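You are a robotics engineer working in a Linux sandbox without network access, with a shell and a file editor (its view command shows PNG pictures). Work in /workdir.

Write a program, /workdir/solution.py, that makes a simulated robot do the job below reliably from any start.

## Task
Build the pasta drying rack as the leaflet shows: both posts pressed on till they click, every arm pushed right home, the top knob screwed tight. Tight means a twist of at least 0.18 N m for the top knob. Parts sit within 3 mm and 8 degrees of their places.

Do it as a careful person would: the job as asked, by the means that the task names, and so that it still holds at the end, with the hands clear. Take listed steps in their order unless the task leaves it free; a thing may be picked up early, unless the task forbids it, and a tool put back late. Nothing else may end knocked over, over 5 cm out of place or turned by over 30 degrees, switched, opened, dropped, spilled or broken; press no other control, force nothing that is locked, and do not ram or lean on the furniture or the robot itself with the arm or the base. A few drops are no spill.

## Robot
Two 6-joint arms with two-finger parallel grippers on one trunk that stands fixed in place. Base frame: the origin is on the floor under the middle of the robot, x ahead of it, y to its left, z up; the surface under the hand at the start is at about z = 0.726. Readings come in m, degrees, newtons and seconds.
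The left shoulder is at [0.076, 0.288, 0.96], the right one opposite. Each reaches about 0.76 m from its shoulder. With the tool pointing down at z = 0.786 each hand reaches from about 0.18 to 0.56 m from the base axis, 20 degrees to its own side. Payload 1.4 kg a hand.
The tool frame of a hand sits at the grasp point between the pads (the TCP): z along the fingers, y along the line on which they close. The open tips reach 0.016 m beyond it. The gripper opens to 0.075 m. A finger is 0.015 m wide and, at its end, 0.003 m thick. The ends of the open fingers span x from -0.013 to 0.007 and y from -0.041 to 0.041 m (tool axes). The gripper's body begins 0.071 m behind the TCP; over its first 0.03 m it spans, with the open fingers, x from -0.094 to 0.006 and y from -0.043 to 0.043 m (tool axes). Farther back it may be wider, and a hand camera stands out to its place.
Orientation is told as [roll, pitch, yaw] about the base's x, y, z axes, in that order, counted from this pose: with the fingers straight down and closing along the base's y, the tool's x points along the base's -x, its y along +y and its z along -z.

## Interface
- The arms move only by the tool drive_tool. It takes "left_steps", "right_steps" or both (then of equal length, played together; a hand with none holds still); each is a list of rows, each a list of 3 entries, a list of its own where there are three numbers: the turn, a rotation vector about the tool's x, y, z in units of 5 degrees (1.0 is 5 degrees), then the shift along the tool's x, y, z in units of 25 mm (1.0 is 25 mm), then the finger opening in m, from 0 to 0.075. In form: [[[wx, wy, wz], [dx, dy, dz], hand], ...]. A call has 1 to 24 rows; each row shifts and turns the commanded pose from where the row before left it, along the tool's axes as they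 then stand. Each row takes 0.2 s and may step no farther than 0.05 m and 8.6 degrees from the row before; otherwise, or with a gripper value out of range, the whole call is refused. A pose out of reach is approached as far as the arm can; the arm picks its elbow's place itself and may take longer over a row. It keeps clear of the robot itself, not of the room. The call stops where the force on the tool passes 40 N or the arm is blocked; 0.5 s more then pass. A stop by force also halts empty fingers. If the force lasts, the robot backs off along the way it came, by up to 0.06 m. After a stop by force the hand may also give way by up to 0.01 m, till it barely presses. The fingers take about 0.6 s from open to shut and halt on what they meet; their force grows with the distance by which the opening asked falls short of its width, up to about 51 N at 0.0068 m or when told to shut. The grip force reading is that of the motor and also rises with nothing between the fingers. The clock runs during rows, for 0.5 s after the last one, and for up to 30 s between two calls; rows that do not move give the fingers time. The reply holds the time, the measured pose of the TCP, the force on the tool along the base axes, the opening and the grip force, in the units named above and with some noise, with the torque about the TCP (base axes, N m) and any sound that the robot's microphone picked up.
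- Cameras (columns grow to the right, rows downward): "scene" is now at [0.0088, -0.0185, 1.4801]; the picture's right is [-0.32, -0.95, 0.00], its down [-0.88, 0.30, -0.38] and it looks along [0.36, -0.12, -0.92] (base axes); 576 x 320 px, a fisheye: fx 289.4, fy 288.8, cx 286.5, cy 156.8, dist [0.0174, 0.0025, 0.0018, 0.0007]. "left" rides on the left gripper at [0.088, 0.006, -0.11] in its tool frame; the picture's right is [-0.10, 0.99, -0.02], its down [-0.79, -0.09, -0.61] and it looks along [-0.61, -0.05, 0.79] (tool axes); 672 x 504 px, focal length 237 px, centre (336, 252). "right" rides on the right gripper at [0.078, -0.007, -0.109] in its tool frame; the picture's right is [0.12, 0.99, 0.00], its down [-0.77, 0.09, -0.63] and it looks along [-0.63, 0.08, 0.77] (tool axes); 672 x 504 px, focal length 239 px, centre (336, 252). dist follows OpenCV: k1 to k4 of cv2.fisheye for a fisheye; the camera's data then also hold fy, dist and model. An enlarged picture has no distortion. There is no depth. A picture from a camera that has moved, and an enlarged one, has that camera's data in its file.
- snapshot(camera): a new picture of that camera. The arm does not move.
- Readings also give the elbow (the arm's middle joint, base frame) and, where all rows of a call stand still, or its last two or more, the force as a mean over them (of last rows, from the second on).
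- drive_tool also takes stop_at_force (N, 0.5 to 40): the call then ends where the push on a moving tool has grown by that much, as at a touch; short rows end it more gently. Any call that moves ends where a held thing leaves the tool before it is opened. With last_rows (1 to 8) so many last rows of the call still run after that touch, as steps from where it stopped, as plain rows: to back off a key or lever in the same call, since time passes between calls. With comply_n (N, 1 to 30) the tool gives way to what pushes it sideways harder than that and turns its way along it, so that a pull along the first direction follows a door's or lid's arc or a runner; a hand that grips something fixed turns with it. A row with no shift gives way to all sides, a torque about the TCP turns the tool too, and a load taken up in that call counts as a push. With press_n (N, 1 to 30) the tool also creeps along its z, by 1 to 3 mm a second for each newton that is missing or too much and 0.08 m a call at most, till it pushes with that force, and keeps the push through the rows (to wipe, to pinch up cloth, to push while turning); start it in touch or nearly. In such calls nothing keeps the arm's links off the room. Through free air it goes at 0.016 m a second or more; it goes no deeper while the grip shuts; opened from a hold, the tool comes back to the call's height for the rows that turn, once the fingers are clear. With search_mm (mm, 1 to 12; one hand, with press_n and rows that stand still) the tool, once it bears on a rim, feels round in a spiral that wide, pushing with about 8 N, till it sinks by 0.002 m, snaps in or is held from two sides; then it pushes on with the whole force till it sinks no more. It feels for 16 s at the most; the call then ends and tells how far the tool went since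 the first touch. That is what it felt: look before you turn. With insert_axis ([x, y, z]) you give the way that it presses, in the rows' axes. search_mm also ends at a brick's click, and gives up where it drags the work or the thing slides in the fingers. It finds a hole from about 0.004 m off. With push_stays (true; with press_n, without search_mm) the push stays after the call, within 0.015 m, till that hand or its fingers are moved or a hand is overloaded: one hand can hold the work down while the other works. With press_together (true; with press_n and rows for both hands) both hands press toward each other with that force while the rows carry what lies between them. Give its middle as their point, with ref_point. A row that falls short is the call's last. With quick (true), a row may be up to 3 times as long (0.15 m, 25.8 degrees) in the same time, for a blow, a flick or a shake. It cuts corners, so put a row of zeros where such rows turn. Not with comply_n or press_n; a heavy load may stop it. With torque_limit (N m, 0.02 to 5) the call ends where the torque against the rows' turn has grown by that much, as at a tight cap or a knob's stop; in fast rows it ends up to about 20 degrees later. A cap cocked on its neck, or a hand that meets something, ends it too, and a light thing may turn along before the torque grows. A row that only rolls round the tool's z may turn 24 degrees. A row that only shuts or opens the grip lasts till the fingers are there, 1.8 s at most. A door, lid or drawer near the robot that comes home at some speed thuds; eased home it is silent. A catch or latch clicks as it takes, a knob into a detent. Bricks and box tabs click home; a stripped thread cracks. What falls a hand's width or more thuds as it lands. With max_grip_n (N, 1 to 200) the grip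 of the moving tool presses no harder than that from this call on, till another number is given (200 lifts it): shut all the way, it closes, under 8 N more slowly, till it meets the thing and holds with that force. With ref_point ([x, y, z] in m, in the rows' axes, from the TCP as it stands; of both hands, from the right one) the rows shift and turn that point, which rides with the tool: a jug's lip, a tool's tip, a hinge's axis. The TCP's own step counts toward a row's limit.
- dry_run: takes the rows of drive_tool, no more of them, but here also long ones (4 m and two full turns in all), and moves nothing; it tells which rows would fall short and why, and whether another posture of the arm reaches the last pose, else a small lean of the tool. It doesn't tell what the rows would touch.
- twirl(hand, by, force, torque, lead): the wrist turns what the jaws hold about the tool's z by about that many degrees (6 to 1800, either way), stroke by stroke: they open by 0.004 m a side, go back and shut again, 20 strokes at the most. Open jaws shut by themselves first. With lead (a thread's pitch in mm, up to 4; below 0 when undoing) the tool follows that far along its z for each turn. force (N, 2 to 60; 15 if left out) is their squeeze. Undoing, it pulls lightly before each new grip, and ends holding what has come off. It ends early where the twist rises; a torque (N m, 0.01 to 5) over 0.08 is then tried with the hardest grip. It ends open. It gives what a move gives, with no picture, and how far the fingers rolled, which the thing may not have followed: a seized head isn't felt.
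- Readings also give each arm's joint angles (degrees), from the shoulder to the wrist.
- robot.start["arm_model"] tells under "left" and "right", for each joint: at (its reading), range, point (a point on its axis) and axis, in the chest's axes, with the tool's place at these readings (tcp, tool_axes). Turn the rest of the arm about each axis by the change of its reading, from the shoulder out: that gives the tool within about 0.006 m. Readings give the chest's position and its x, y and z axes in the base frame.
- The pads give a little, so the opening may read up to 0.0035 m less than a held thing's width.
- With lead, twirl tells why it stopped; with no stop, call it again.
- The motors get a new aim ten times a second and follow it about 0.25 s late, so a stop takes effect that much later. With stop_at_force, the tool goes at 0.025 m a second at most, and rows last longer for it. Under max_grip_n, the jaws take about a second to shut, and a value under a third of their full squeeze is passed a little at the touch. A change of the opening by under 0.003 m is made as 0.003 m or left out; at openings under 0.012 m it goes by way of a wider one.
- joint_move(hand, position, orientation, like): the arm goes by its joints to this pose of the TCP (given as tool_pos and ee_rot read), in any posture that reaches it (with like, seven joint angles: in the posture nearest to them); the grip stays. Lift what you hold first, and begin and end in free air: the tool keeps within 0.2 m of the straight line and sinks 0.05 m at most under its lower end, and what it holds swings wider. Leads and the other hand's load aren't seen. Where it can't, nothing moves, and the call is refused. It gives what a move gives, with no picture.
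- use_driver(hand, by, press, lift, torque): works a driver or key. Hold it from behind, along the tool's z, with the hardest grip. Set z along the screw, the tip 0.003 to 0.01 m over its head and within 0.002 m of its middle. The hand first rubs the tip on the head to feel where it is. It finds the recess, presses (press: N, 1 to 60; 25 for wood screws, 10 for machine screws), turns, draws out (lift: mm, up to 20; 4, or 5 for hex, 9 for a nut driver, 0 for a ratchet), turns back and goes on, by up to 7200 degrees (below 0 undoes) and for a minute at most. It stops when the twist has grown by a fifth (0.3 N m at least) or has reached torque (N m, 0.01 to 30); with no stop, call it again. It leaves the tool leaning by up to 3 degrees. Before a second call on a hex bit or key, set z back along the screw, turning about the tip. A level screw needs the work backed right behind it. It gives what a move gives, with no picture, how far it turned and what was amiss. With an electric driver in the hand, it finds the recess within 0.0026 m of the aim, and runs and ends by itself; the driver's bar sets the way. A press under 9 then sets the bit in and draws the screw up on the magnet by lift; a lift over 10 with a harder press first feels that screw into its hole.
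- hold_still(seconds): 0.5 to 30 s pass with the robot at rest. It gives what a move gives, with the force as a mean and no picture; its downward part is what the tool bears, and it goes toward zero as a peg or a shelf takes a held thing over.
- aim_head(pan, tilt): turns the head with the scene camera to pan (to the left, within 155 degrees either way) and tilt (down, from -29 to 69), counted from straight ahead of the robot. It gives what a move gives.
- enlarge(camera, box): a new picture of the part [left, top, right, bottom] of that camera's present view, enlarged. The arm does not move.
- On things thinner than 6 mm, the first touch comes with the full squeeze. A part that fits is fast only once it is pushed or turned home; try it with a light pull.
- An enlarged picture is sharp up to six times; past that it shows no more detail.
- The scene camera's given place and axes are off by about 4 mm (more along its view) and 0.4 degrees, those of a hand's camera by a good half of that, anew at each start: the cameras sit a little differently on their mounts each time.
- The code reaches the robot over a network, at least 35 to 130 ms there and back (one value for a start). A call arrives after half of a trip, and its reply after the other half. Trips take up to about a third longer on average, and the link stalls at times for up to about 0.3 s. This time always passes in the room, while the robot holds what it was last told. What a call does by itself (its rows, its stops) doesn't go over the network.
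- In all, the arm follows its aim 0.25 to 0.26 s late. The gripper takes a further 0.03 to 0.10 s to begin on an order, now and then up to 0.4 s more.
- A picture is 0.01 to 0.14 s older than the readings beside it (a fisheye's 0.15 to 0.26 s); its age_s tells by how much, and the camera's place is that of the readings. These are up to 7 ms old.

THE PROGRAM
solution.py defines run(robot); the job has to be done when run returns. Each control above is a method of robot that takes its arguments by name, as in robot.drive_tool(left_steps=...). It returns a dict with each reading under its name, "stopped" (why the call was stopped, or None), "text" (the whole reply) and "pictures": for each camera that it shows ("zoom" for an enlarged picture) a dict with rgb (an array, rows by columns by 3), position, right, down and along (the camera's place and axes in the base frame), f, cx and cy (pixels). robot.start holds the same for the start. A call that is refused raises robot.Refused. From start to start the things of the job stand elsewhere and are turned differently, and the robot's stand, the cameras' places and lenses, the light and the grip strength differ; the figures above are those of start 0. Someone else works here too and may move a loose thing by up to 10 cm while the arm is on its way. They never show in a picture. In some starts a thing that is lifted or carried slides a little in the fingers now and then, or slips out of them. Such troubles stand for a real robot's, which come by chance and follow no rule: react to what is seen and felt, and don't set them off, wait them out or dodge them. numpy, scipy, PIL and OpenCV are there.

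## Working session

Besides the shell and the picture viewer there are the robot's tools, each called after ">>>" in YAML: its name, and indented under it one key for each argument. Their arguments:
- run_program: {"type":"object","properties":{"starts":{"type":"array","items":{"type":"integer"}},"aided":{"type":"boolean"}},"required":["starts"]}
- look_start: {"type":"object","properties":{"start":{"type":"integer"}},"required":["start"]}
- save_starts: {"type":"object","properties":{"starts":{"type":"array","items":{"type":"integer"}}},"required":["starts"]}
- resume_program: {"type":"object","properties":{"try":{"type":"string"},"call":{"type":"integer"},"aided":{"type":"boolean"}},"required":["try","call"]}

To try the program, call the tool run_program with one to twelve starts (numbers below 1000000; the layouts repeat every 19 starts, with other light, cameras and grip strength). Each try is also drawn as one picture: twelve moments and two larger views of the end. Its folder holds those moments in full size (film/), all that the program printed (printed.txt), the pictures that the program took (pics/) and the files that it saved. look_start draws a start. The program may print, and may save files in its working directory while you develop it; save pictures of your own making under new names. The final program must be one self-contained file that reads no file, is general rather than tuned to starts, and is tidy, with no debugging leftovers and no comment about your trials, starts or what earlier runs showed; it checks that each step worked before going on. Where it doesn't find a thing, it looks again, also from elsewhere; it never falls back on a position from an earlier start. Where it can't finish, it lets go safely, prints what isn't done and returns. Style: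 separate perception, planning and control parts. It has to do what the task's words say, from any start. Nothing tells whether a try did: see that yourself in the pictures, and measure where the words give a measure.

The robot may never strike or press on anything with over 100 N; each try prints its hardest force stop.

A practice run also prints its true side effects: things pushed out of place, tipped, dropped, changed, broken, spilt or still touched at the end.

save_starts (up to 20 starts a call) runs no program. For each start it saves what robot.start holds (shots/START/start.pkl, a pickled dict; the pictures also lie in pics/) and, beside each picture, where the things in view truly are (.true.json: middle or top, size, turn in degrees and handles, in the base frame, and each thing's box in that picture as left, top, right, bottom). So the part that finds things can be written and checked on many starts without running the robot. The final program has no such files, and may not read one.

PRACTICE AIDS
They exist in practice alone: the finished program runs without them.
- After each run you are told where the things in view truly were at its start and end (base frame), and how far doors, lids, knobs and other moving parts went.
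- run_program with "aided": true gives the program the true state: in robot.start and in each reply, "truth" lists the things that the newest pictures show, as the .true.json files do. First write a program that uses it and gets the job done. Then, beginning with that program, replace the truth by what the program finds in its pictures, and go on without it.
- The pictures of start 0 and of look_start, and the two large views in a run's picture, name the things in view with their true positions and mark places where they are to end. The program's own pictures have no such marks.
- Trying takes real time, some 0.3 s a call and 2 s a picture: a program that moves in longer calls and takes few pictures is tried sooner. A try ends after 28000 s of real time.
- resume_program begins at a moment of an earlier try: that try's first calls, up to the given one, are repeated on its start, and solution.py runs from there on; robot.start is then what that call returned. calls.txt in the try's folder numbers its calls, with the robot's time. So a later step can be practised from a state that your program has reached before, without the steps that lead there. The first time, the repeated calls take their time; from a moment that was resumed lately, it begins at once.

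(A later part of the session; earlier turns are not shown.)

```bash
cd /workdir && cat src/f_eyes.py src/h_control.py
```

```text
# ======================================================================================
# Perception: taking pictures and keeping the world up to date
# ======================================================================================


class Eyes:
    """Takes pictures and corrects the world's poses by them."""

    PLAY = spread(1.8, 0.5) + spread(0, (0.4, 0.4, 0.6), shift(-0.044, 0, -0.17))
    ENOUGH = 0.62

    def __init__(self, link, world):
        self.link, self.world = link, world
        self.lenses = {name: (data["f"], np.array([data["cx"], data["cy"]]), np.array(data["rgb"].shape[1::-1]))
                       for name, data in link.start["pictures"].items()}

    def _enlarge(self, name, camera, middle, size):
        whole = self.lenses[name][2]
        size = np.minimum(size, whole)
        corner = np.clip(middle - size / 2, 0, whole - size)
        reply = self.link.call("enlarge", camera=name, box=[int(v) for v in (*corner, *(corner + size))])
        data = reply["pictures"]["zoom"]
        if name == "scene":
            self.world.head.local = camera_pose(data)
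        return Picture(data, camera)

    def shoot(self, hand, points, border=10 * MM):
        """A picture of these points from a hand's camera, or from the head if hand is None."""
        name, camera = (hand.name, hand.camera) if hand else ("scene", self.world.scene)
        f, centre, whole = self.lenses[name]
        local = place(inv(camera.world), points)
        plane = local[:, :2] / np.maximum(local[:, 2:], 0.01)
        pixels = np.clip(centre + f * (plane if hand else unit(plane) * np.arctan(norm(plane))[:, None]), 0, whole)
        aspect = np.array([1, 0.75 if hand else 1])
        wide = ((np.ptp(pixels, axis=0) + 2 * border * f / np.median(norm(local))) / aspect).max()
        return self._enlarge(name, camera, (pixels.min(0) + pixels.max(0)) / 2, max(wide, whole[0] / 6) * aspect)

    def aim(self, pan):
        self.link.call("aim_head", pan=pan, tilt=58)
        self.link.call("hold_still", seconds=0.5)

    def tiles(self):
        """Six enlarged pictures from the head that cover the table in front of the robot."""
        f, centre, _ = self.lenses["scene"]
        return [self._enlarge("scene", self.world.scene, centre + f * np.array([u, v]), np.full(2, 0.47 * f))
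                for u in (-0.43, 0, 0.43) for v in (-0.12, 0.19)]

    def first_survey(self):
        """Finds the board, the leaflet and the parts. Returns the pictures, or None if the work isn't seen."""
        world, pictures = self.world, self.tiles()
        world.parts = []
        seen = PlanView(pictures, world.top).board()
        if seen is None:
            return None
        world.kit.resize(seen[1] / (2 * Kit.BOARD[1] * MM))
        world.board.local = seen[0] @ shift(-Kit.BOARD[0] * world.kit.mm * X)
        survey = Survey(world, pictures)
        edge = survey.leaflet()
        world.leaflet = None if edge is None else Leaflet(edge)
        scale = survey.gauge()
        if scale is None:
            return None
        world.kit.resize(scale)
        Fit(pictures, [world.board], {world.board: spread((6, 6, 0), (0, 0, 1))}, world.bodies()).run()
        self.complete(survey)
        return pictures

    def missing(self):
        counts = {kind: count - sum(p.kind == kind for p in self.world.parts) for kind, count in Kit.COUNT.items()}
        return {kind: count for kind, count in counts.items() if count}

    def complete(self, survey):
        for kind in ("foot", "long post", "arm", "hub", "knob", "short post"):
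            if kind in self.missing():
                self.world.parts += survey.find(kind, self.missing()[kind])

    def resurvey(self):
        """Looks over the table anew, forgets the parts that aren't where they were, and searches for them."""
        world, pictures = self.world, self.tiles()
        Fit(pictures, [world.board], {world.board: spread((4, 4, 0), (0, 0, 0.7))}, world.bodies()).run()
        if len(world.rack) > 1 and not self._find_rack(pictures):
            raise Trouble("the rack isn't seen standing")
        for part in [part for part in world.parts if not part.home and world.carried(part) == [part]]:
            if part.chain()[-1] in world.parts:
                if part.parent:
                    self._slide(pictures, part)
                fit = Fit(pictures, [part], {part: 4 * self._play(part, 2)}, world.bodies()).run()
                if fit.denies(part, self.ENOUGH):
                    log("gone", part.kind, "%.2f %d" % (fit.certainty(part), fit.support()[1]))
                    world.parts.remove(part)
        self.complete(Survey(world, pictures))

    def _find_rack(self, pictures):
        """Finds the rack again, also if it has been slid. Tells whether it was found."""
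        foot, start = self.world.foot, self.world.foot.world
        for reach in (0, 4):
            guesses = [shift(*slide, 0) @ start for slide in itertools.product(np.arange(-reach, reach + 1) * 0.03, repeat=2)]
            best_fit(pictures, foot, guesses, lambda _: foot.level_spread(9, 0.2, 0.2, 0), [self.world.plate])
            if self._find_turn(pictures) > self.ENOUGH:
                return True
        foot.world = start
        return False

    def _find_turn(self, pictures):
        """Finds how the rack is turned. Returns the share of edges that agree."""
        world, foot, results = self.world, self.world.foot, []
        for guess in [foot.world @ turn(2, angle * DEG) for angle in range(-28, 32, 4)]:
            foot.world = guess
            fit = Fit(pictures, world.rack, {**self._hands_play(), foot: self._play(foot, 3)}, world.bodies()).run()
            results.append((fit.support()[0], foot.world))
            fit.undo()
        share, foot.world = max(results, key=lambda result: result[0])
        log("find turn", np.round([r[0] for r in results], 2))
        return share

    def sight(self, hand, first):
        """Finds where a hand's camera is from the parts that it sees. Returns the picture and the joints."""
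        world = self.world
        whole = self.lenses[hand.name][2]
        picture = self._enlarge(hand.name, hand.camera, whole * (0.5, 0.42), whole * 0.55)
        bodies, start, axis, results = world.parts + [world.board], hand.tool.local, shift(-0.044 * X), []
        for roll in (0, 2.5, -2.5, 5, -5, 7.5, -7.5)[:7 if first else 3]:
            hand.tool.local = start @ axis @ turn(2, roll * DEG) @ inv(axis)
            Fit([picture], bodies, {hand.tool: spread(5, 2.5 if first else 1.2)}, world.bodies()).run(tolerances=(3,))
            fit = Fit([picture], bodies, {hand.tool: spread(4, 1)}, world.bodies()).run()
            results.append((fit.support()[0], hand.tool.local))
            if results[-1][0] > 0.8:
                break
        share, best = max(results, key=lambda result: result[0])
        hand.tool.local = best if share > 0.6 else start
        picture.camera = Node(hand.camera.world)
        picture.blockers = [Node(body.world, None, body.shape) for body in hand.bodies]
        return (picture, hand.joints) if share > 0.6 else None

    def calibrate(self, tiles, sights):
        """Finds the errors of the joints and the cameras, and the true size and place of the work.

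        First all pictures are brought to agree with each other, then with the joints' readings.
        """
        world = self.world
        things = world.parts + [world.board]
        views = [(hand, *view) for hand in sights for view in sights[hand]]
        free = {part: loose_spread(part) / 4 for part in world.parts}
        free.update({picture.camera: spread(4, 1) for _, picture, _ in views})
        free.update({world.scene: spread(6, 0.5), world.board: spread((2, 2, 0.2), (0.02, 0.02, 0.3))})
        Fit(tiles + [view[1] for view in views], things, free, [world.plate]).run(False, (1.0, 0.5, 0.3))

        def moved(T, x):
            lever = T[:3, 3] - centre
            return shift(centre + x[:3]) @ turn(2, x[3]) @ pose(T, lever * (1 + x[4]))

        def misfit(x):
            errors = dict(zip(world.hands, x[5:].reshape(2, 2, 6)))
            rows = [gap(inv(world.head.world) @ moved(world.scene.world, x)) / units(4.5, 0.4)]
            for hand, picture, joints in views:
                camera = hand.kinematics.forward(joints + errors[hand][0]) @ hand.camera.local @ nudge(errors[hand][1])
                rows.append(gap(inv(camera) @ moved(picture.camera.world, x)) / units(1.2, 0.3))
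            for zero, mount in errors.values():
                rows += [zero / DEG / (0.7, 0.7, 0.7, 1.5, 1.5, 4), mount / units(2, 0.25)]
            return np.concatenate(rows)

        centre = world.board.middle
        result = least_squares(misfit, np.zeros(29), x_scale=0.01, loss="cauchy", f_scale=3)
        x = result.x
        world.kit.resize(world.kit.mm / MM * (1 + x[4]))
        for node in things + [world.scene] + [world.leaflet] * (world.leaflet is not None):
            node.world = moved(node.world, x)
        for hand, (zero, mount) in zip(world.hands, x[5:].reshape(2, 2, 6)):
            hand.zero, hand.camera.local, hand.tool.local = zero, hand.camera.local @ nudge(mount), np.eye(4)
            hand.update(self.link.reply)
        return result

    def _play(self, part, across):
        """How far a part may have moved against what carries it; the rack may have slid by across mm."""
        if part.parent is None:
            tall = len(self.world.carried(part)) > 1
            return part.level_spread(across, 0.2, 0.2, 0.5 * across) if tall else loose_spread(part) / 4
        if not isinstance(part.parent, Part):
            return spread((0.7, 0.3, 0.7), (0.7, 1.2, 0.7), inv(part.local))
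        if part.kind == "arm":
            return spread((0.2, 0.2, 0.5 if part.home else 1.5), (0.8, 0.8, 0))
        return spread((0.15, 0.15, 0.15 if part.home else 1), (0.2, 0.2, 1))

    def _hands_play(self):
        return {hand.tool: self.PLAY for hand in self.world.hands}

    def _fit(self, pictures, parts, across, first=True):
        """Fits these parts of the rack and in the hands. If its hubs and arms don't agree, the rack may have turned."""
        free = {**self._hands_play(), **{part: self._play(part, across) for part in parts}}
        fit = Fit(pictures, parts, free, self.world.bodies()).run()
        show(fit)
        share, count = fit.support([part for part in self.world.rack if part.kind in ("hub", "arm") and part.home])
        if first and share < 0.72 and count > 30:
            fit.undo()
            self._find_turn(pictures)
            return self._fit(pictures, parts, across, False)
        return fit

    def _rephase(self, pictures, part):
        """Finds anew how a part with six-sided ends is turned about its own axis."""
        if part.kind in ("foot", "long post", "short post"):
            guesses = [part.world @ turn(2, angle * DEG) for angle in (0, -10, 10, -20, 20, 30)]
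            best_fit(pictures, part, guesses, lambda _: spread(0.3, (0.2, 0.2, 6)), self.world.bodies(), False)

    def locate(self, hand, part, unsure=1):
        """Looks at a loose part from the hand above it, and if need be from the head too. Tells whether it is about there."""
        world, pictures = self.world, []
        for eye, play in ((hand, self._play(part, 2) * unsure ** 2), (None, part.level_spread(5, 4, 5, 8))):
            pictures.append(self.shoot(eye, part.corners, 25 * MM))
            fit = Fit(pictures, world.parts + [world.board], {hand.tool: self.PLAY, part: play}, world.bodies()).run()
            show(fit)
            log("locate", part.kind, sup(fit, [part], None), "%.2f" % fit.certainty(part), mm(hand.tool.local))
            if fit.certainty(part) >= self.ENOUGH:
                self._rephase(pictures, part)
                return True
            fit.undo()
        return False

    def in_hand(self, hand):
        """Finds how the held part sits in the fingers, also after it has slid. Tells whether it was seen."""
        part, blockers = hand.held, self.world.bodies()
        pictures, start, before = [self.shoot(hand, part.corners, 15 * MM)], part.local, part.world
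        unsure = lambda _: spread((2, 0.7, 2), (1.5, 3, 1.5), inv(part.local))
        share = best_fit(pictures, part, [before], unsure, blockers)
        if share < 0.85:
            guesses = [hand.tool.world @ shift(drop * MM * Z) @ turn(1, tilt * DEG) @ start @ shift(slide * MM * Z)
                       for tilt in (0, -10, 10, -20, 20) for slide, drop in ((0, 0), (0, 5), (-8, 0), (8, 0), (-16, 0), (16, 0))]
            share = best_fit(pictures, part, guesses, unsure, blockers, favour=0.1)
        log("in hand", part.kind, "%.2f" % share, mm(inv(start) @ part.local))
        unmoved = norm(difference(part.world, before) / units(2.5, 5)) < 1
        if share < (0.45 if unmoved else self.ENOUGH):
            part.local = start
            return False
        return True

    def mating(self, mate, across=2):
        """Measures a held part against its seat. Tells whether both were seen."""
        world, part = self.world, mate.part
        axis = place(mate.home, np.outer((mate.entry - 0.05, mate.entry + 0.04), Z))
        pictures = [self.shoot(mate.hand, axis, 28 * MM), self.shoot(None, np.r_[axis, part.corners], 25 * MM)]
        fit = self._fit(pictures, world.rack + [part], across)
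        log("look", sup(fit, world.rack, [part]), (mate.offset / units(1, 1)).round(1), "doubt %.2f" % (fit.doubt(part, mate.under, part.world[:3, 3]) / MM), (world.foot.middle / MM).round(1))
        if min(fit.support([part])[0], fit.support(world.rack)[0]) < self.ENOUGH:
            fit.undo()
            return False
        return True

    def _slide(self, pictures, part):
        """Finds how deep a part sits in its seat, where it may have sunk by itself. Returns the share of edges that agree."""
        home, entry = part.parent.world @ part.seat, part.kit.entry(part.kind, part.parent.kind)
        guesses = [part.world] + [home @ shift(height * Z) for height in np.arange(0, entry, 4 * MM)]
        return best_fit(pictures, part, guesses, lambda _: 4 * self._play(part, 0), self.world.bodies(), favour=0.1)

    def rack(self, hands=(), across=2):
        """Looks at the whole rack from the head and from these hands. Tells whether all of it is there."""
        rack = self.world.rack
        points = np.vstack([part.corners for part in rack])
        top = points[points[:, 2] > points[:, 2].max() - 0.06]
        pictures = [self.shoot(hand, top) for hand in hands] + [self.shoot(None, points)]
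        fit = self._fit(pictures, rack, across)
        doubtful = [part for part in rack if part.parent and not part.home and fit.denies(part, 0.75)]
        if doubtful:
            fit.undo()
            self._fit(pictures, [part for part in rack if part not in doubtful], across)
            for part in doubtful:
                self._slide(pictures, part)
            fit = self._fit(pictures, rack, across)
        log("rack", sup(fit, rack), (self.world.foot.middle / MM).round(1), *[p.kind[:3] + "%.1f" % (p.offset[2] / MM) + ("" if p.home else "(%.2f,%.2f,%d)" % (fit.certainty(p), *fit.support([p], rims=True))) for p in rack if p.parent])
        for part in rack:
            part.gauged = fit.gauges(part)
        if fit.support()[0] < self.ENOUGH or any(fit.denies(part, 0.5) for part in doubtful):
            fit.undo()
            return False
        return True
# ======================================================================================
# Control: driving the soft arms
# ======================================================================================


class Link:
    """Passes calls to the robot, and each reply's readings on to the world."""

    def __init__(self, robot, world):
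        self.robot, self.world = robot, world
        self.start = self.reply = robot.start

    def call(self, name, **arguments):
        try:
            reply = getattr(self.robot, name)(**arguments)
        except self.robot.Refused as refusal:
            raise Trouble(f"the robot refused {name}: {refusal}") from None
        if "left_tool_pos" in reply:
            self.reply = reply
            for hand in self.world.hands:
                hand.update(reply)
        for hand in self.world.hands:
            if hand.mate and any(sound in str(reply.get("heard")) for sound in ("snap", "click")):
                hand.held.clicked = True
        return reply


class Controller:
    """Moves the arms. It keeps track of each commanded pose, from which the rows of a call go on."""

    FRICTION = np.array([0.43, 0.38, 0.5, 0.62, 0.66, 0.6]) * DEG
    SCATTER = np.array([0.2, 0.17, 0.2, 0.13, 0.08, 0.08]) * DEG
    STRETCHED = np.array([0, 0.6, 0.6, 0.2, 0, 0]) * DEG
    STIFFNESS = np.array([80.0, 80.0, 80.0, 10.0, 10.0, 10.0])
    FLEX, MOST_WINDUP = 0.06, 27 * DEG

    def __init__(self, link, world, planner):
        self.link, self.world, self.planner = link, world, planner

    @staticmethod
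    def strides(hand, path):
        """The steps between rows of joints, where 1 is the longest that a row may take."""
        poses = hand.kinematics.forward(path)
        steps = inv(poses[:-1]) @ poses[1:]
        return np.maximum(norm(steps[:, :3, 3]) / 0.045, norm(rot_log(steps)) / (7.5 * DEG)) + 1e-9

    def play(self, paths):
        """Commands each hand through its rows of joints, all together."""
        count = max(map(len, paths.values()))
        paths = {hand: np.array([self.commanded(hand), *path] + [path[-1]] * (count - len(path))) for hand, path in paths.items()}
        pieces = np.ceil(np.max([self.strides(*item) for item in paths.items()], 0) / 1.03).astype(int)
        steps = {}
        for hand, path in paths.items():
            rows = steps[hand.name + "_steps"] = []
            for T in hand.kinematics.forward(np.vstack([np.linspace(a, b, n + 1)[1:] for a, b, n in zip(path, path[1:], pieces)])):
                step, hand.aim = gap(inv(hand.aim) @ T).round(9), T
                rows.append([(step[3:] / (5 * DEG)).tolist(), (step[:3] / 0.025).tolist(), float(hand.opening)])
        for first in range(0, pieces.sum(), 24):
            reply = self.link.call("drive_tool", **{key: rows[first:first + 24] for key, rows in steps.items()})
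            if reply["stopped"] or any("hand out of reach" in key for key in reply):
                for hand in paths:
                    hand.aim, hand.flex = hand.reading, np.zeros(6)
                for hand in () if reply["stopped"] else paths:
                    self.jump(hand, hand.joints)
                raise Trouble(reply["stopped"] or "a pose was out of reach")

    def jump(self, hand, joints):
        """Lets the robot find its own way to these joints, which sets the commanded pose anew."""
        T = hand.kinematics.forward(joints)
        angles = Rotation.from_matrix(T[:3, :3] @ np.diag([-1.0, 1.0, -1.0])).as_euler("xyz", degrees=True)
        self.link.call("joint_move", hand=hand.name, position=T[:3, 3].tolist(), orientation=angles.tolist(),
                       like=np.insert(joints / DEG, 2, 0).tolist())
        hand.aim = T

    def lead(self, hand, joints, ways, spring=0):
        """How far the command has to run ahead of joints that move these ways (-1 to 1), against friction and sag.

        spring is how far each joint's spring is to be wound up besides, to push on something.
        """
        own = hand.kinematics.weight(joints) / self.STIFFNESS
        load = -9.81 * (Kit.MASS[hand.held.kind] if hand.held else 0) * hand.kinematics.jacobian(joints)[2] / self.STIFFNESS - spring
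        return (self.FRICTION + 0.15 * np.abs(own + load)) * ways - 0.025 * own - load

    def rows(self, hand, waypoints, pace):
        """Rows along joint waypoints that start and end gently; pace 1 is the longest step allowed."""
        dense = np.vstack([leg(a, b, 0.5 * DEG) for a, b in zip(waypoints, waypoints[1:])])
        way, speed = np.r_[0, np.cumsum(self.strides(hand, dense))], [1.0]
        while sum(speed) * pace < way[-1]:
            count = len(speed) + 1
            speed = [min(1.0, (i + 1) / 3, (count - i) / 3) for i in range(count)]
        marks = np.cumsum(speed) / sum(speed) * way[-1]
        return np.array([np.interp(marks, way, column) for column in dense.T]).T

    def commanded(self, hand):
        return hand.kinematics.inverse(hand.aim)

    def travel(self, hand, goal):
        """Takes an arm to these joints by a free route."""
        route = self.planner.route(hand, goal)
        rows = self.rows(hand, [self.commanded(hand)] + route[1:], 0.7 if hand.held else 1.0)
        self.play({hand: rows})
        self.jump(hand, goal + self.lead(hand, goal, np.clip((goal - hand.joints) / (0.4 * DEG), -0.8, 0.8)))

    @staticmethod
    def line(hand, T, count):
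        """So many rows of joints that take the tool to this pose, with what it holds going straight."""
        ends = hand.tool.world @ hand.point, T @ hand.point
        return hand.solve(np.array([blend(*ends, t) for t in np.linspace(0, 1, count)]) @ inv(hand.point))

    def glide(self, goals, pace=0.25):
        """Moves each hand's tool in a straight line to its goal."""
        paths = {}
        for hand, T in goals.items():
            line = self.line(hand, T, 16)
            margins = hand.kinematics.margin(line)
            if margins.min() < min(margins[0], 0) - 1.5 * DEG:
                raise Trouble(f"the {hand.name} hand can't reach along its line")
            rows = self.rows(hand, line, pace)
            ways = np.clip(np.diff(np.r_[line[:1], rows], axis=0) / (0.1 * DEG), -1, 1)
            led = [q + self.lead(hand, q, way) for q, way in zip(rows, ways)]
            paths[hand] = [*led, led[-1], rows[-1]]
        self.play(paths)

    def correction(self, hand, T, leeway):
        """How far a tool is from its goal in leeways, now and after a tap, and the steps of the fewest joints for that tap.

        leeway tells what it may be off along and round the axes of the held part, or else of the tool.
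        """
        now, goal = hand.tool.world @ hand.point, T @ hand.point
        weigh = np.kron(np.eye(2), goal[:3, :3].T) / leeway[:, None]
        slopes, miss = weigh @ hand.kinematics.jacobian(hand.joints, now[:3, 3]), weigh @ difference(goal, now)
        scatter = self.SCATTER + self.STRETCHED * min(1, np.exp((48 * DEG - hand.joints[2]) / (12 * DEG)))
        options = []
        for used in list(itertools.product((0, 1), repeat=6))[1:]:
            step = np.linalg.lstsq(np.r_[slopes * used, np.eye(6) / (10 * DEG)], np.r_[miss, np.zeros(6)], rcond=None)[0]
            left, noise = norm(miss - slopes @ step), norm(norm(slopes.T) * scatter * used)
            options.append((np.hypot(3 * left, noise), np.hypot(left, noise), step * used))
        return norm(miss), *min(options, key=lambda option: option[0])[1:]

    def tap(self, steps, learn=True):
        """Knocks joints over their friction by these steps, and learns how hard a knock that takes."""
        before, paths = {hand: hand.joints for hand in steps}, {}
        for hand, step in steps.items():
            q, ways = hand.joints, np.sign(step) * np.where(step > 0, *hand.stiction)
            knock = q + self.lead(hand, q, ways) + step + np.clip(0.2 * step, -0.2 * DEG, 0.2 * DEG)
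            paths[hand] = [knock, knock, q + step + self.lead(hand, q, 0)]
        self.play(paths)
        for hand, step in steps.items():
            log('tap', hand.name[0], (step / DEG).round(2), ((hand.joints - before[hand]) / DEG).round(2))
            if learn:
                went = (hand.joints - before[hand]) * np.sign(step)
                lack = np.where(went < 0.04 * DEG, np.maximum(np.abs(step), 0.13 * DEG), 0.5 * (np.abs(step) - went))
                change = np.clip(lack / (self.lead(hand, hand.joints, 1) - self.lead(hand, hand.joints, 0)), -0.2, 0.3)
                hand.stiction = np.clip(hand.stiction + change * np.array([step > 0, step < 0]), 0.5, 3)

    def settle(self, goals, leeway=units(1.5, 2), tries=8):
        """Taps the joints until each tool is within the leeway of its goal, or as near as taps will bring it."""
        for k in range(tries):
            fixes = {hand: self.correction(hand, T, leeway) for hand, T in goals.items()}
            steps = {hand: step for hand, (miss, after, step) in fixes.items() if miss > max(1, after * (0.5 + k / tries))}
            if not steps:
                break
            self.tap(steps)

    def press(self, goals, loads):
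        """Leans each tool toward its goal, where it would put this force and torque on the held part's end.

        Each joint is a spring, so each is commanded beyond its place by its own share of the load.
        Returns False, without moving, where the joints can't be wound up so far.
        """
        paths, springs = {}, {}
        count = 2 + int(max(norm(difference(T, hand.tool.world)[3:]) for hand, T in goals.items()) / (3 * DEG))
        for hand, T in goals.items():
            line, paths[hand] = self.line(hand, T, count), []
            for before, joints in zip(line, line[1:]):
                point = (hand.pose_at(joints) @ hand.point)[:3, 3]
                spring = springs[hand] = hand.kinematics.jacobian(joints, point).T @ loads[hand] / self.STIFFNESS
                windup = self.lead(hand, joints, np.clip((joints - before) / (0.25 * DEG), -0.8, 0.8), spring)
                paths[hand].append(joints + windup + self.FLEX * spring - hand.flex)
                if not np.abs(windup).max() < self.MOST_WINDUP or hand.kinematics.margin(paths[hand][-1]) < -1.5 * DEG:
                    return False
        for hand, path in paths.items():
            hand.flex = self.FLEX * springs[hand]
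            paths[hand] = [(self.commanded(hand) + path[0]) / 2, *path, path[-1], path[-1]]
        self.play(paths)
        return True

    def grip(self, openings):
        for hand, opening in openings.items():
            hand.opening = opening
        self.play({hand: [self.commanded(hand)] * 3 for hand in openings})
```

```bash
cd /workdir && cat src/g_planning.py
```

```text
# ======================================================================================
# Planning: clearances, routes and grasps
# ======================================================================================

HOVER, STAND_OFF = 50 * MM, 25 * MM


class Trouble(Exception):
    """A step that didn't work."""


class Clearance:
    """Tells how far one arm, with what it carries, stays from everything else."""

    def __init__(self, world, hand, opening=None, ignore=(), load=None):
        self.world, self.hand = world, hand
        carried = world.carried(hand.tool)
        things = [p for p in world.parts if p not in carried] + [world.board, world.plate] + world.other(hand).bodies
        things = [t for t in things + [world.leaflet] if t is not None and t not in ignore]
        berth = lambda thing: 0 if isinstance(thing, Part) else 4 * MM if thing is world.leaflet else 12 * MM
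        self.balls = np.vstack([place_balls(t.world, t.shape.balls) + (0, 0, 0, berth(t)) for t in things])
        half = (hand.width if opening is None else opening) / 2
        on_tool = [(np.eye(4), hand.tool), (hand.camera.local, hand.camera), *zip((shift(half * Y), shift(-half * Y)), hand.fingers)]
        self.members = [(-1, hand.tool.local @ T, node.shape) for T, node in on_tool]
        self.members += [(i, np.eye(4), hand.limbs[i - 1].shape) for i in (2, 3)]
        if load is None:
            load = np.vstack([np.zeros((0, 4))] + [place_balls(inv(hand.tool.world), p.balls) for p in carried])
        self.load = place_balls(hand.tool.local, load)

    @staticmethod
    def _placed(frames, points):
        return points @ frames[:, :3, :3].transpose(0, 2, 1) + frames[:, None, :3, 3]

    def _near(self, centres, reach):
        return self.balls[(norm(self.balls[:, :3] - centres) - self.balls[:, 3]).min(0) < reach]

    def __call__(self, joints, enough=0.03):
        """The clearance at each row of joints, up to enough; it is negative also where the row is out of reach."""
        joints = np.nan_to_num(np.atleast_2d(joints), nan=9.0)
        links = self.hand.links(joints)
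        room = np.where(self.hand.kinematics.margin(joints) > 0, enough, -1.0)
        for index, offset, shape in self.members:
            frames, spare = links[index] @ offset, max(shape.slack - 1.5 * MM, 0)
            corners = self._placed(frames, shape.corners)
            room = np.minimum(room, (corners[..., 2] - self.world.ground(corners)).min(1) - spare)
            near = self._near(self._placed(frames, shape.centre[None]), shape.radius + enough)
            local = self._placed(inv(frames), near[:, :3])
            for planes in shape.pieces if len(near) else ():
                room = np.minimum(room, ((local @ planes[:, :3].T + planes[:, 3]).max(2) - near[:, 3]).min(1) - spare)
        for ball, centres in zip(self.load, self._placed(links[-1], self.load[:, :3]).transpose(1, 0, 2)):
            room = np.minimum(room, centres[:, 2] - self.world.ground(centres) - ball[3])
            room = np.minimum(room, (norm(self.balls[:, :3] - centres[:, None]) - self.balls[:, 3]).min(1) - ball[3])
        return room


def leg(start, goal, step=2.5 * DEG):
    return np.linspace(start, goal, 2 + int(norm(np.nan_to_num(goal - start) * (1, 1, 1, 0.6, 0.5, 0.4)) / step))


class Planner:
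    """Chooses routes and grasps. It moves nothing."""

    SHADOW, AWKWARD = 0.2, 9

    def __init__(self, world):
        self.world = world
        self.random = np.random.default_rng(0)
        self.failed = []

    def rest_pose(self, hand):
        """Beside the shoulder, out of the head's view of the work."""
        return shift(0.23, 0.46 * hand.side, 0.98) @ turn(2, 40 * DEG * hand.side) @ turn(1, 170 * DEG)

    def route(self, hand, goal, berth=0.025):
        """Joint waypoints from where the arm is to the goal's joints."""
        clearance, start = Clearance(self.world, hand), hand.joints
        ends = np.array([start, goal])
        tight = clearance(ends)
        if tight[1] < -2 * MM:
            raise Trouble(f"the {hand.name} hand can't get there")

        def clear(a, b):
            rows = leg(a, b)
            away = norm((rows[:, None] - ends) * (1, 1, 1, 0.6, 0.5, 0.4))
            return (clearance(rows) >= np.minimum(berth, (tight - 1.5 * MM + 0.06 * away).min(1))).all()

        def exits(joints):
            T = hand.pose_at(joints)
            ways = [0.06 * Z, 0.13 * Z, -0.08 * T[:3, 2], 0.08 * hand.side * Y, 0.08 * Z - 0.08 * T[:3, 2], -0.08 * X]
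            return [joints] + [q for q in hand.solve(np.array([shift(way) @ T for way in ways])) if clear(joints, q)]

        if clear(start, goal):
            return [start, goal]
        pairs = sorted(itertools.product(exits(start), exits(goal)), key=lambda p: norm(np.diff([start, *p, goal], axis=0)).sum())
        for a, b in pairs:
            if clear(a, b):
                return [start, a, b, goal]
        for attempt in range(400):
            a, b = pairs[self.random.integers(len(pairs))]
            via = a + self.random.uniform(0, 1, 6) * (b - a) + self.random.normal(0, (12 + attempt / 12) * DEG, 6)
            if clearance(via)[0] >= berth and abs(hand.pose_at(via)[1, 3]) < 0.55 and clear(a, via) and clear(via, b):
                return [start, a, via, b, goal]
        raise Trouble(f"no free route for the {hand.name} hand")

    def retreat(self, hand):
        """Where an open hand draws back to: along its fingers if it can, else more or less upward."""
        T = hand.tool.world
        ways = np.array([0.9 * HOVER * size * unit(up * Z - T[:3, 2]) for size in (1, 0.6) for up in (0, 0.5, 1.5, 10)])
        joints = hand.solve(np.array([[shift(share * way) @ T for way in ways] for share in (0.3, 0.6, 1)]))
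        room = Clearance(self.world, hand)(joints.reshape(-1, 6), 2 * MM).reshape(3, -1)
        return shift(ways[np.argmax(room.sum(0))]) @ T

    def lookouts(self, hand, count):
        """Joints, as different as can be, from which the hand's camera overlooks its half of the board."""
        world, chosen, poses = self.world, [], []
        for _ in range(1500):
            target = place(world.board.world, (self.random.uniform(-0.03, 0.05), hand.side * self.random.uniform(0, 0.2), 0))
            slant, way, roll = self.random.uniform((125, -180, -180), (175, 180, 180)) * DEG
            camera = shift(target) @ turn(2, way) @ turn(1, slant) @ turn(2, roll) @ shift(0, 0.04, -self.random.uniform(0.26, 0.36))
            poses.append(camera @ inv(hand.mount))
        joints = hand.solve(np.array(poses))
        joints = joints[(hand.kinematics.margin(joints) > 15 * DEG) & (np.abs(joints[:, 4] - np.pi / 2) < 50 * DEG)]
        joints = joints[Clearance(world, hand)(joints, 0.06) >= 0.06]
        chosen = [joints.mean(0)]
        for _ in range(count):
            chosen.append(joints[norm((joints[:, None] - chosen) / joints.std(0)).min(1).argmax()])
        return sorted(chosen[1:], key=lambda q: q[5])

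    def room_for(self, part, poses):
        """How far a part would lie from all other things at each of these poses."""
        world = self.world
        things = [p for p in world.parts if part not in p.chain()] + [world.board]
        others = np.vstack([place_balls(t.world, t.shape.balls) for t in things + [world.leaflet] if t is not None])
        own = [place_balls(T, part.shape.balls)[:, None] for T in poses]
        return np.array([(norm(balls[..., :3] - others[:, :3]) - balls[..., 3] - others[:, 3]).min() for balls in own])

    def site(self):
        """Where to build: a pose on the board whose y axis is the line on which the two hands push in a pair of arms."""
        world, kit = self.world, self.world.kit
        limit = (Kit.BOARD[0] - 62) * kit.mm
        spots = place(world.board.world, [(x, y, 0) for x in np.linspace(-limit, limit, 19) for y in np.arange(-10, 11) * 0.01])
        room = self.room_for(world.foot, [shift(spot) for spot in spots])
        cost = 3 * np.exp(-room / (4 * MM)) + np.square(place(inv(world.board.world), spots)[:, 1] / 0.06)
        for part in world.loose("hub") + world.loose("short post") + world.loose("knob"):
            cost += np.exp(-np.square(norm(spots - part.middle) / 0.15))
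        sites = np.array([[shift(spot) @ turn(2, yaw * DEG) for yaw in range(-20, 21, 5)] for spot in spots])
        arms = [shift(height * kit.mm * Z) @ kit.seats("arm", "hub")[0] for height in (160, 221)]
        holds = [shift(0.085 * Z) @ turn(2, np.pi) @ turn(1, 240 * DEG), shift(0.115 * Z) @ turn(1, 145 * DEG)]
        strain = sum(np.exp(-hand.ease(sites @ turn(2, hand.side * np.pi / 2) @ arm @ hold).clip(-0.2) / (12 * DEG))
                     for hand in world.hands for arm in arms for hold in holds)
        return sites[np.unravel_index(np.argmin(cost[:, None] + strain), strain.shape)]

    def grasps(self, part, style):
        """Tool poses in the part's frame, and what each costs."""
        if part.kind == "hub":
            ways = (np.arange(6) + 0.5) * np.pi / 3
        else:
            ways = heading(part.world[2, :3]) + np.arange(24) * np.pi / 12
        height, tilt, depth, way = np.array(list(itertools.product(style.heights, style.tilts, style.depths, ways)), float).T
        poses = turn(2, way) @ turn(1, tilt * DEG)
        poses[:, :3, 3] = np.outer(height * self.world.kit.mm, Z) - poses[:, :3, 2] * (16 - depth[:, None]) * MM
        lean, rise = (part.world @ poses)[:, 2, 1:3].T
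        usable = (rise < -0.1) & (np.abs(lean) < 0.55)
        return poses[usable], (style.cost(height, tilt, depth) + np.square(lean / 0.25))[usable]

    def distrust(self, hand, part, grasps):
        """What these grasps cost more for being like those that have led to trouble."""
        traits = lambda G: np.concatenate([G[..., 2, :] / (0.2, 0.2, 0.2, 8 * MM), norm(G[..., None, :2, 3]) / (3 * MM)], -1)
        alike = [hold for hold in self.failed if hold.hand is hand and hold.part.kind == part.kind]
        return sum(1.5 * np.exp(-np.square(norm(traits(grasps) - traits(hold.grasp))) / 2) for hold in alike)

    def choose(self, part, errand, style, below=np.inf):
        """The best hold by which a part can be taken and brought to one of the errand's goals, or None."""
        world, best, empty = self.world, Hold(below), np.zeros((0, 4))
        grasps, plain = self.grasps(part, style)
        taking = np.array([hover(part, part.world @ grasps, share) for share in (0, 0.3, 1)])
        for hand in (hand for hand in errand.hands if not hand.held):
            first, base = hand.ease(taking).min(0), plain + self.distrust(hand, part, grasps)
            usable = np.flatnonzero((first > 2 * DEG) & (base < best.cost))
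            leaving = hand.solve(errand.stations(np.array(errand.goals)[:, None] @ grasps[usable]))
            second = hand.kinematics.margin(leaving).min(0)
            costs = np.where(second > 4 * DEG, 4 * np.exp(-second / (12 * DEG)), np.inf) + np.c_[errand.costs]
            costs += base[usable] + 2 * np.exp(-first[usable] / (8 * DEG))
            yielding = [] if world.other(hand).held else world.other(hand).bodies
            for opening, extra in style.openings(world.kit):
                before = Clearance(world, hand, opening, yielding, empty)
                after = Clearance(world, hand, opening, yielding + world.carried(part.chain()[-1]), empty)
                for i in np.argsort(costs.min(0)):
                    if costs[:, i].min() + extra >= best.cost:
                        break
                    totals = costs[:, i] + extra + cramp(before(hand.solve(taking[:, usable[i]]), 0.01).min(), 1.5 * MM)
                    for k in np.argsort(totals)[:6]:
                        if totals[k] < best.cost:
                            cost = totals[k] + cramp(after(leaving[:, k, i], 0.02).min(), 4 * MM)
                            if cost < best.cost:
                                best = Hold(cost, hand, part, part.world, grasps[usable[i]], errand.goals[k], opening)
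        return best if best.hand else None

    def direct(self, parts, errand):
        """A hold on the first of these loose parts that isn't awkward to bring to a goal, else the best one, or None."""
        best = Hold(np.inf)
        for part in parts:
            for twin in part.twins() if best.cost > self.AWKWARD else ():
                with part.imagined(twin):
                    best = self.choose(part, errand, CARRYING[part.kind], best.cost) or best
        return best if best.hand else None

    def resting_places(self, part, like, count):
        """Poses, lying as in the pose like or else standing, on free and flat spots away from the rack."""
        world, (deep, wide) = self.world, np.array(Kit.BOARD) * self.world.kit.mm
        axis = like[:3, 2] * ((0, 0, 1) if abs(like[2, 2]) > 0.7 else (1, 1, 0))
        attitudes = [frame(axis, like[:3, 0])] + [np.eye(4)] * (part.kind in ("hub", "knob", "short post"))
        poses = []
        for x, y, yaw in self.random.uniform((0.04 - deep, -wide, 0), (deep + 0.12, wide, 2 * np.pi), (12 * count, 3)):
            T = turn(2, yaw) @ attitudes[len(poses) % len(attitudes)] @ shift(-part.shape.centre)
            spot, corners = place(world.board.world, (x, y, 0)), place(T, part.shape.corners)
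            under = world.ground(spot + np.r_[0.6 * corners, wreath(0.025, 0, 0, 8)[:, :3]])
            if np.ptp(under) == 0 and world.plausible(spot) and norm((spot - world.foot.middle)[:2]) > self.SHADOW:
                poses.append(shift(*spot[:2], under[0] - corners[:, 2].min()) @ T)
        return [T for T, room in zip(poses, self.room_for(part, poses)) if room > 15 * MM][:count]

    def aside(self, part, like, hands):
        """The errand of laying a part on a free spot near the pose like, within easy reach and not behind the rack."""
        places = self.resting_places(part, like, 120)
        spots = np.array(places)[:, :3, 3]
        moves = np.array([norm(difference(T, like) / units(200, 120)) for T in places])
        reach = np.min([norm((spots - hand.kinematics.base)[:, :2]) for hand in self.world.hands], 0)
        behind = np.exp(-np.square((spots - self.world.foot.middle)[:, 1] / 0.15))
        return Errand(hands, places, HOVER * Z, moves + (reach / 0.48) ** 8 + 4 * behind + 2 * np.exp(-self.room_for(part, places) / 0.03))

    def detour(self, parts, errand, below):
        """A hold by which a part can be laid where it is easy to take for an errand, or nearer to that; else None."""
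        for part in parts[:2]:
            places, costs, hold = [], [], None
            for _ in range(8):
                for T in self.resting_places(part, part.world, 60):
                    with part.imagined(T):
                        costs.append((self.choose(part, errand, CARRYING[part.kind], 8) or Hold(np.inf)).cost)
                    places.append(T)
                good = [T for T, cost in zip(places, costs) if cost < np.inf][:30]
                if good:
                    further = [10 + min(norm(difference(T, G) / units(100, 20)) for G in good) for T in places]
                    laying = Errand(self.world.hands, places, HOVER * Z, np.minimum(costs, further))
                    hold = self.choose(part, laying, MOVING[part.kind], below)
                if hold and hold.cost < 5 + len(places) / 60:
                    break
            if hold:
                return hold
        return None

    def best_goal(self, hand, errand):
        """The goal that a hand can best bring its part to, or None."""
        room, grasp = Clearance(self.world, hand, load=np.zeros((0, 4))), inv(hand.held.local)
        best = (np.inf, None)
        for goal, cost in zip(errand.goals, itertools.cycle(errand.costs)):
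            joints = hand.solve(errand.stations(goal @ grasp))
            ease = hand.kinematics.margin(joints).min()
            spare = room(joints).min() if ease > 0 else -1
            if spare > -1.5 * MM:
                cost += 4 * np.exp(-ease / (12 * DEG)) + 4 * np.exp(-spare / (6 * MM))
                best = (cost, goal) if cost < best[0] else best
        return best[1]

    def screwing_grasp(self):
        """The tool's pose in the knob's frame that lets the hand swing farthest round it."""
        return shift(18 * self.world.kit.mm * Z) @ turn(1, 143 * DEG) @ shift(-10 * MM * Z)

    def way_back(self, hand):
        """Where a hand is to lay down what it holds: where it came from if it can, else on a free spot."""
        goal = self.best_goal(hand, Errand([hand], [hand.origin], HOVER * Z))
        goal = self.best_goal(hand, self.aside(hand.held, hand.origin, [hand])) if goal is None else goal
        if goal is None:
            raise Trouble(f"there is no place for the {hand.held.kind}")
        return goal


def cramp(room, scale):
    """What it costs to work with so little room."""
    return 3 * np.exp(-room / scale) if room > 0.5 * MM else np.inf


def hover(part, tool, share=1.0):
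    """Where the tool waits before it takes a part: above a loose one, and drawn back from one on the rack."""
    return shift(share * HOVER * Z) @ tool if part.parent is None else tool @ shift(-share * HOVER * Z)


class Errand:
    """Poses, to one of which one of these hands is to bring a part; way_out leads from there to where it waits first."""

    def __init__(self, hands, goals, way_out=0 * Z, costs=(0,)):
        self.hands, self.goals, self.costs = hands, goals, np.array(costs)
        self.moves, self.seats = [np.eye(4), shift(way_out)], None

    @classmethod
    def onto(cls, under, kind, seats, hands):
        """The errand of bringing a part of this kind to one of these seats on another, and of twisting it there."""
        goals = [under.world @ seat for seat in seats]
        errand = cls(hands, goals, goals[0][:3, 2] * (under.kit.entry(kind, under.kind) + STAND_OFF))
        errand.moves += [goals[0] @ turn(2, spin * DEG) @ inv(goals[0]) for spin in (-30, 30) if kind == "knob"]
        errand.seats = seats
        return errand

    def stations(self, tool):
        """The tool's poses at the goal, before it and after it."""
        return np.array([move @ tool for move in self.moves] + [tool @ shift(-HOVER * Z)])


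class Hold:
    """A plan to take a part: its pose when the plan was made, the tool's pose in its frame, and its goal."""

    def __init__(self, cost, hand=None, part=None, origin=None, grasp=None, goal=None, opening=None):
        self.cost, self.hand, self.part, self.origin = cost, hand, part, origin
        self.grasp, self.goal, self.opening = grasp, goal, opening


class Mate:
    """A held part and the seat that it is to take on the part under it."""

    def __init__(self, hand, under, seat):
        self.hand, self.part, self.under = hand, hand.held, under
        self.seat, self.entry = seat, under.kit.entry(hand.held.kind, under.kind)

    @property
    def home(self):
        return self.under.world @ self.seat

    @property
    def offset(self):
        return gap(inv(self.home) @ self.part.world)

    @property
    def height(self):
        """How far the part still has to go along its axis."""
        return self.offset[2]

    def tool_at(self, height, spin=0):
        return self.home @ shift(height * Z) @ turn(2, spin) @ inv(self.part.local)


class Style:
    """How a kind of part is best held. Heights run along its axis; a tilt of 180 degrees is straight from
    above, and less than that puts the hand's camera lower; depths tell how far the finger tips pass its axis."""

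    def __init__(self, width, heights, tilts, best_tilts, depths):
        self.width, self.heights, self.tilts, self.best_tilts, self.depths = width, heights, tilts, best_tilts, depths

    def cost(self, height, tilt, depth):
        slant = np.square(np.subtract.outer(self.best_tilts, tilt) / 30).min(0)
        return np.abs(height - self.heights[0]) / 30 + slant + np.abs(depth - self.depths[0]) / 8

    def openings(self, kit):
        """How wide the fingers may stand as they come, and what that costs."""
        return [(min(Hand.OPEN, self.width * kit.mm + spare * MM), cost) for spare, cost in ((18, 0), (9, 1.5))]


CARRYING = {"foot": Style(43, (25,), range(130, 211, 10), [170], (6, 4)),
            "long post": Style(26, (75, 55, 95, 120), range(100, 261, 10), [120], (12, 8, 5)),
            "hub": Style(52.5, (14, 18), range(120, 231, 4), [140], (12, 8, 4, 0)),
            "arm": Style(11, (92, 104, 80, 68, 58), [*range(100, 136, 5), *range(210, 271, 10)], [135, 225], (8, 6, 4, 2)),
            "short post": Style(26, (22,), range(95, 261, 5), [130], (12, 8, 5)),
            "knob": Style(30, (18,), range(110, 221, 5), [143], (6,))}
MOVING = {kind: Style(style.width, style.heights + {"arm": (56, 44)}.get(kind, ()), range(30, 331, 10),
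                      range(60, 301, 30), style.depths) for kind, style in CARRYING.items()}
PRESSING = {"long post": Style(26, (130,), range(120, 171, 10), [150], (12,)),
            "hub": Style(52.5, (14,), range(100, 231, 10), [140], (12, 8, 5)),
            "arm": Style(11, (115,), [*range(110, 166, 5), *range(200, 251, 10)], [140, 200], (12, 8)),
            "short post": Style(26, (24,), range(120, 171, 10), [150], (12,)),
            "knob": CARRYING["knob"]}
```

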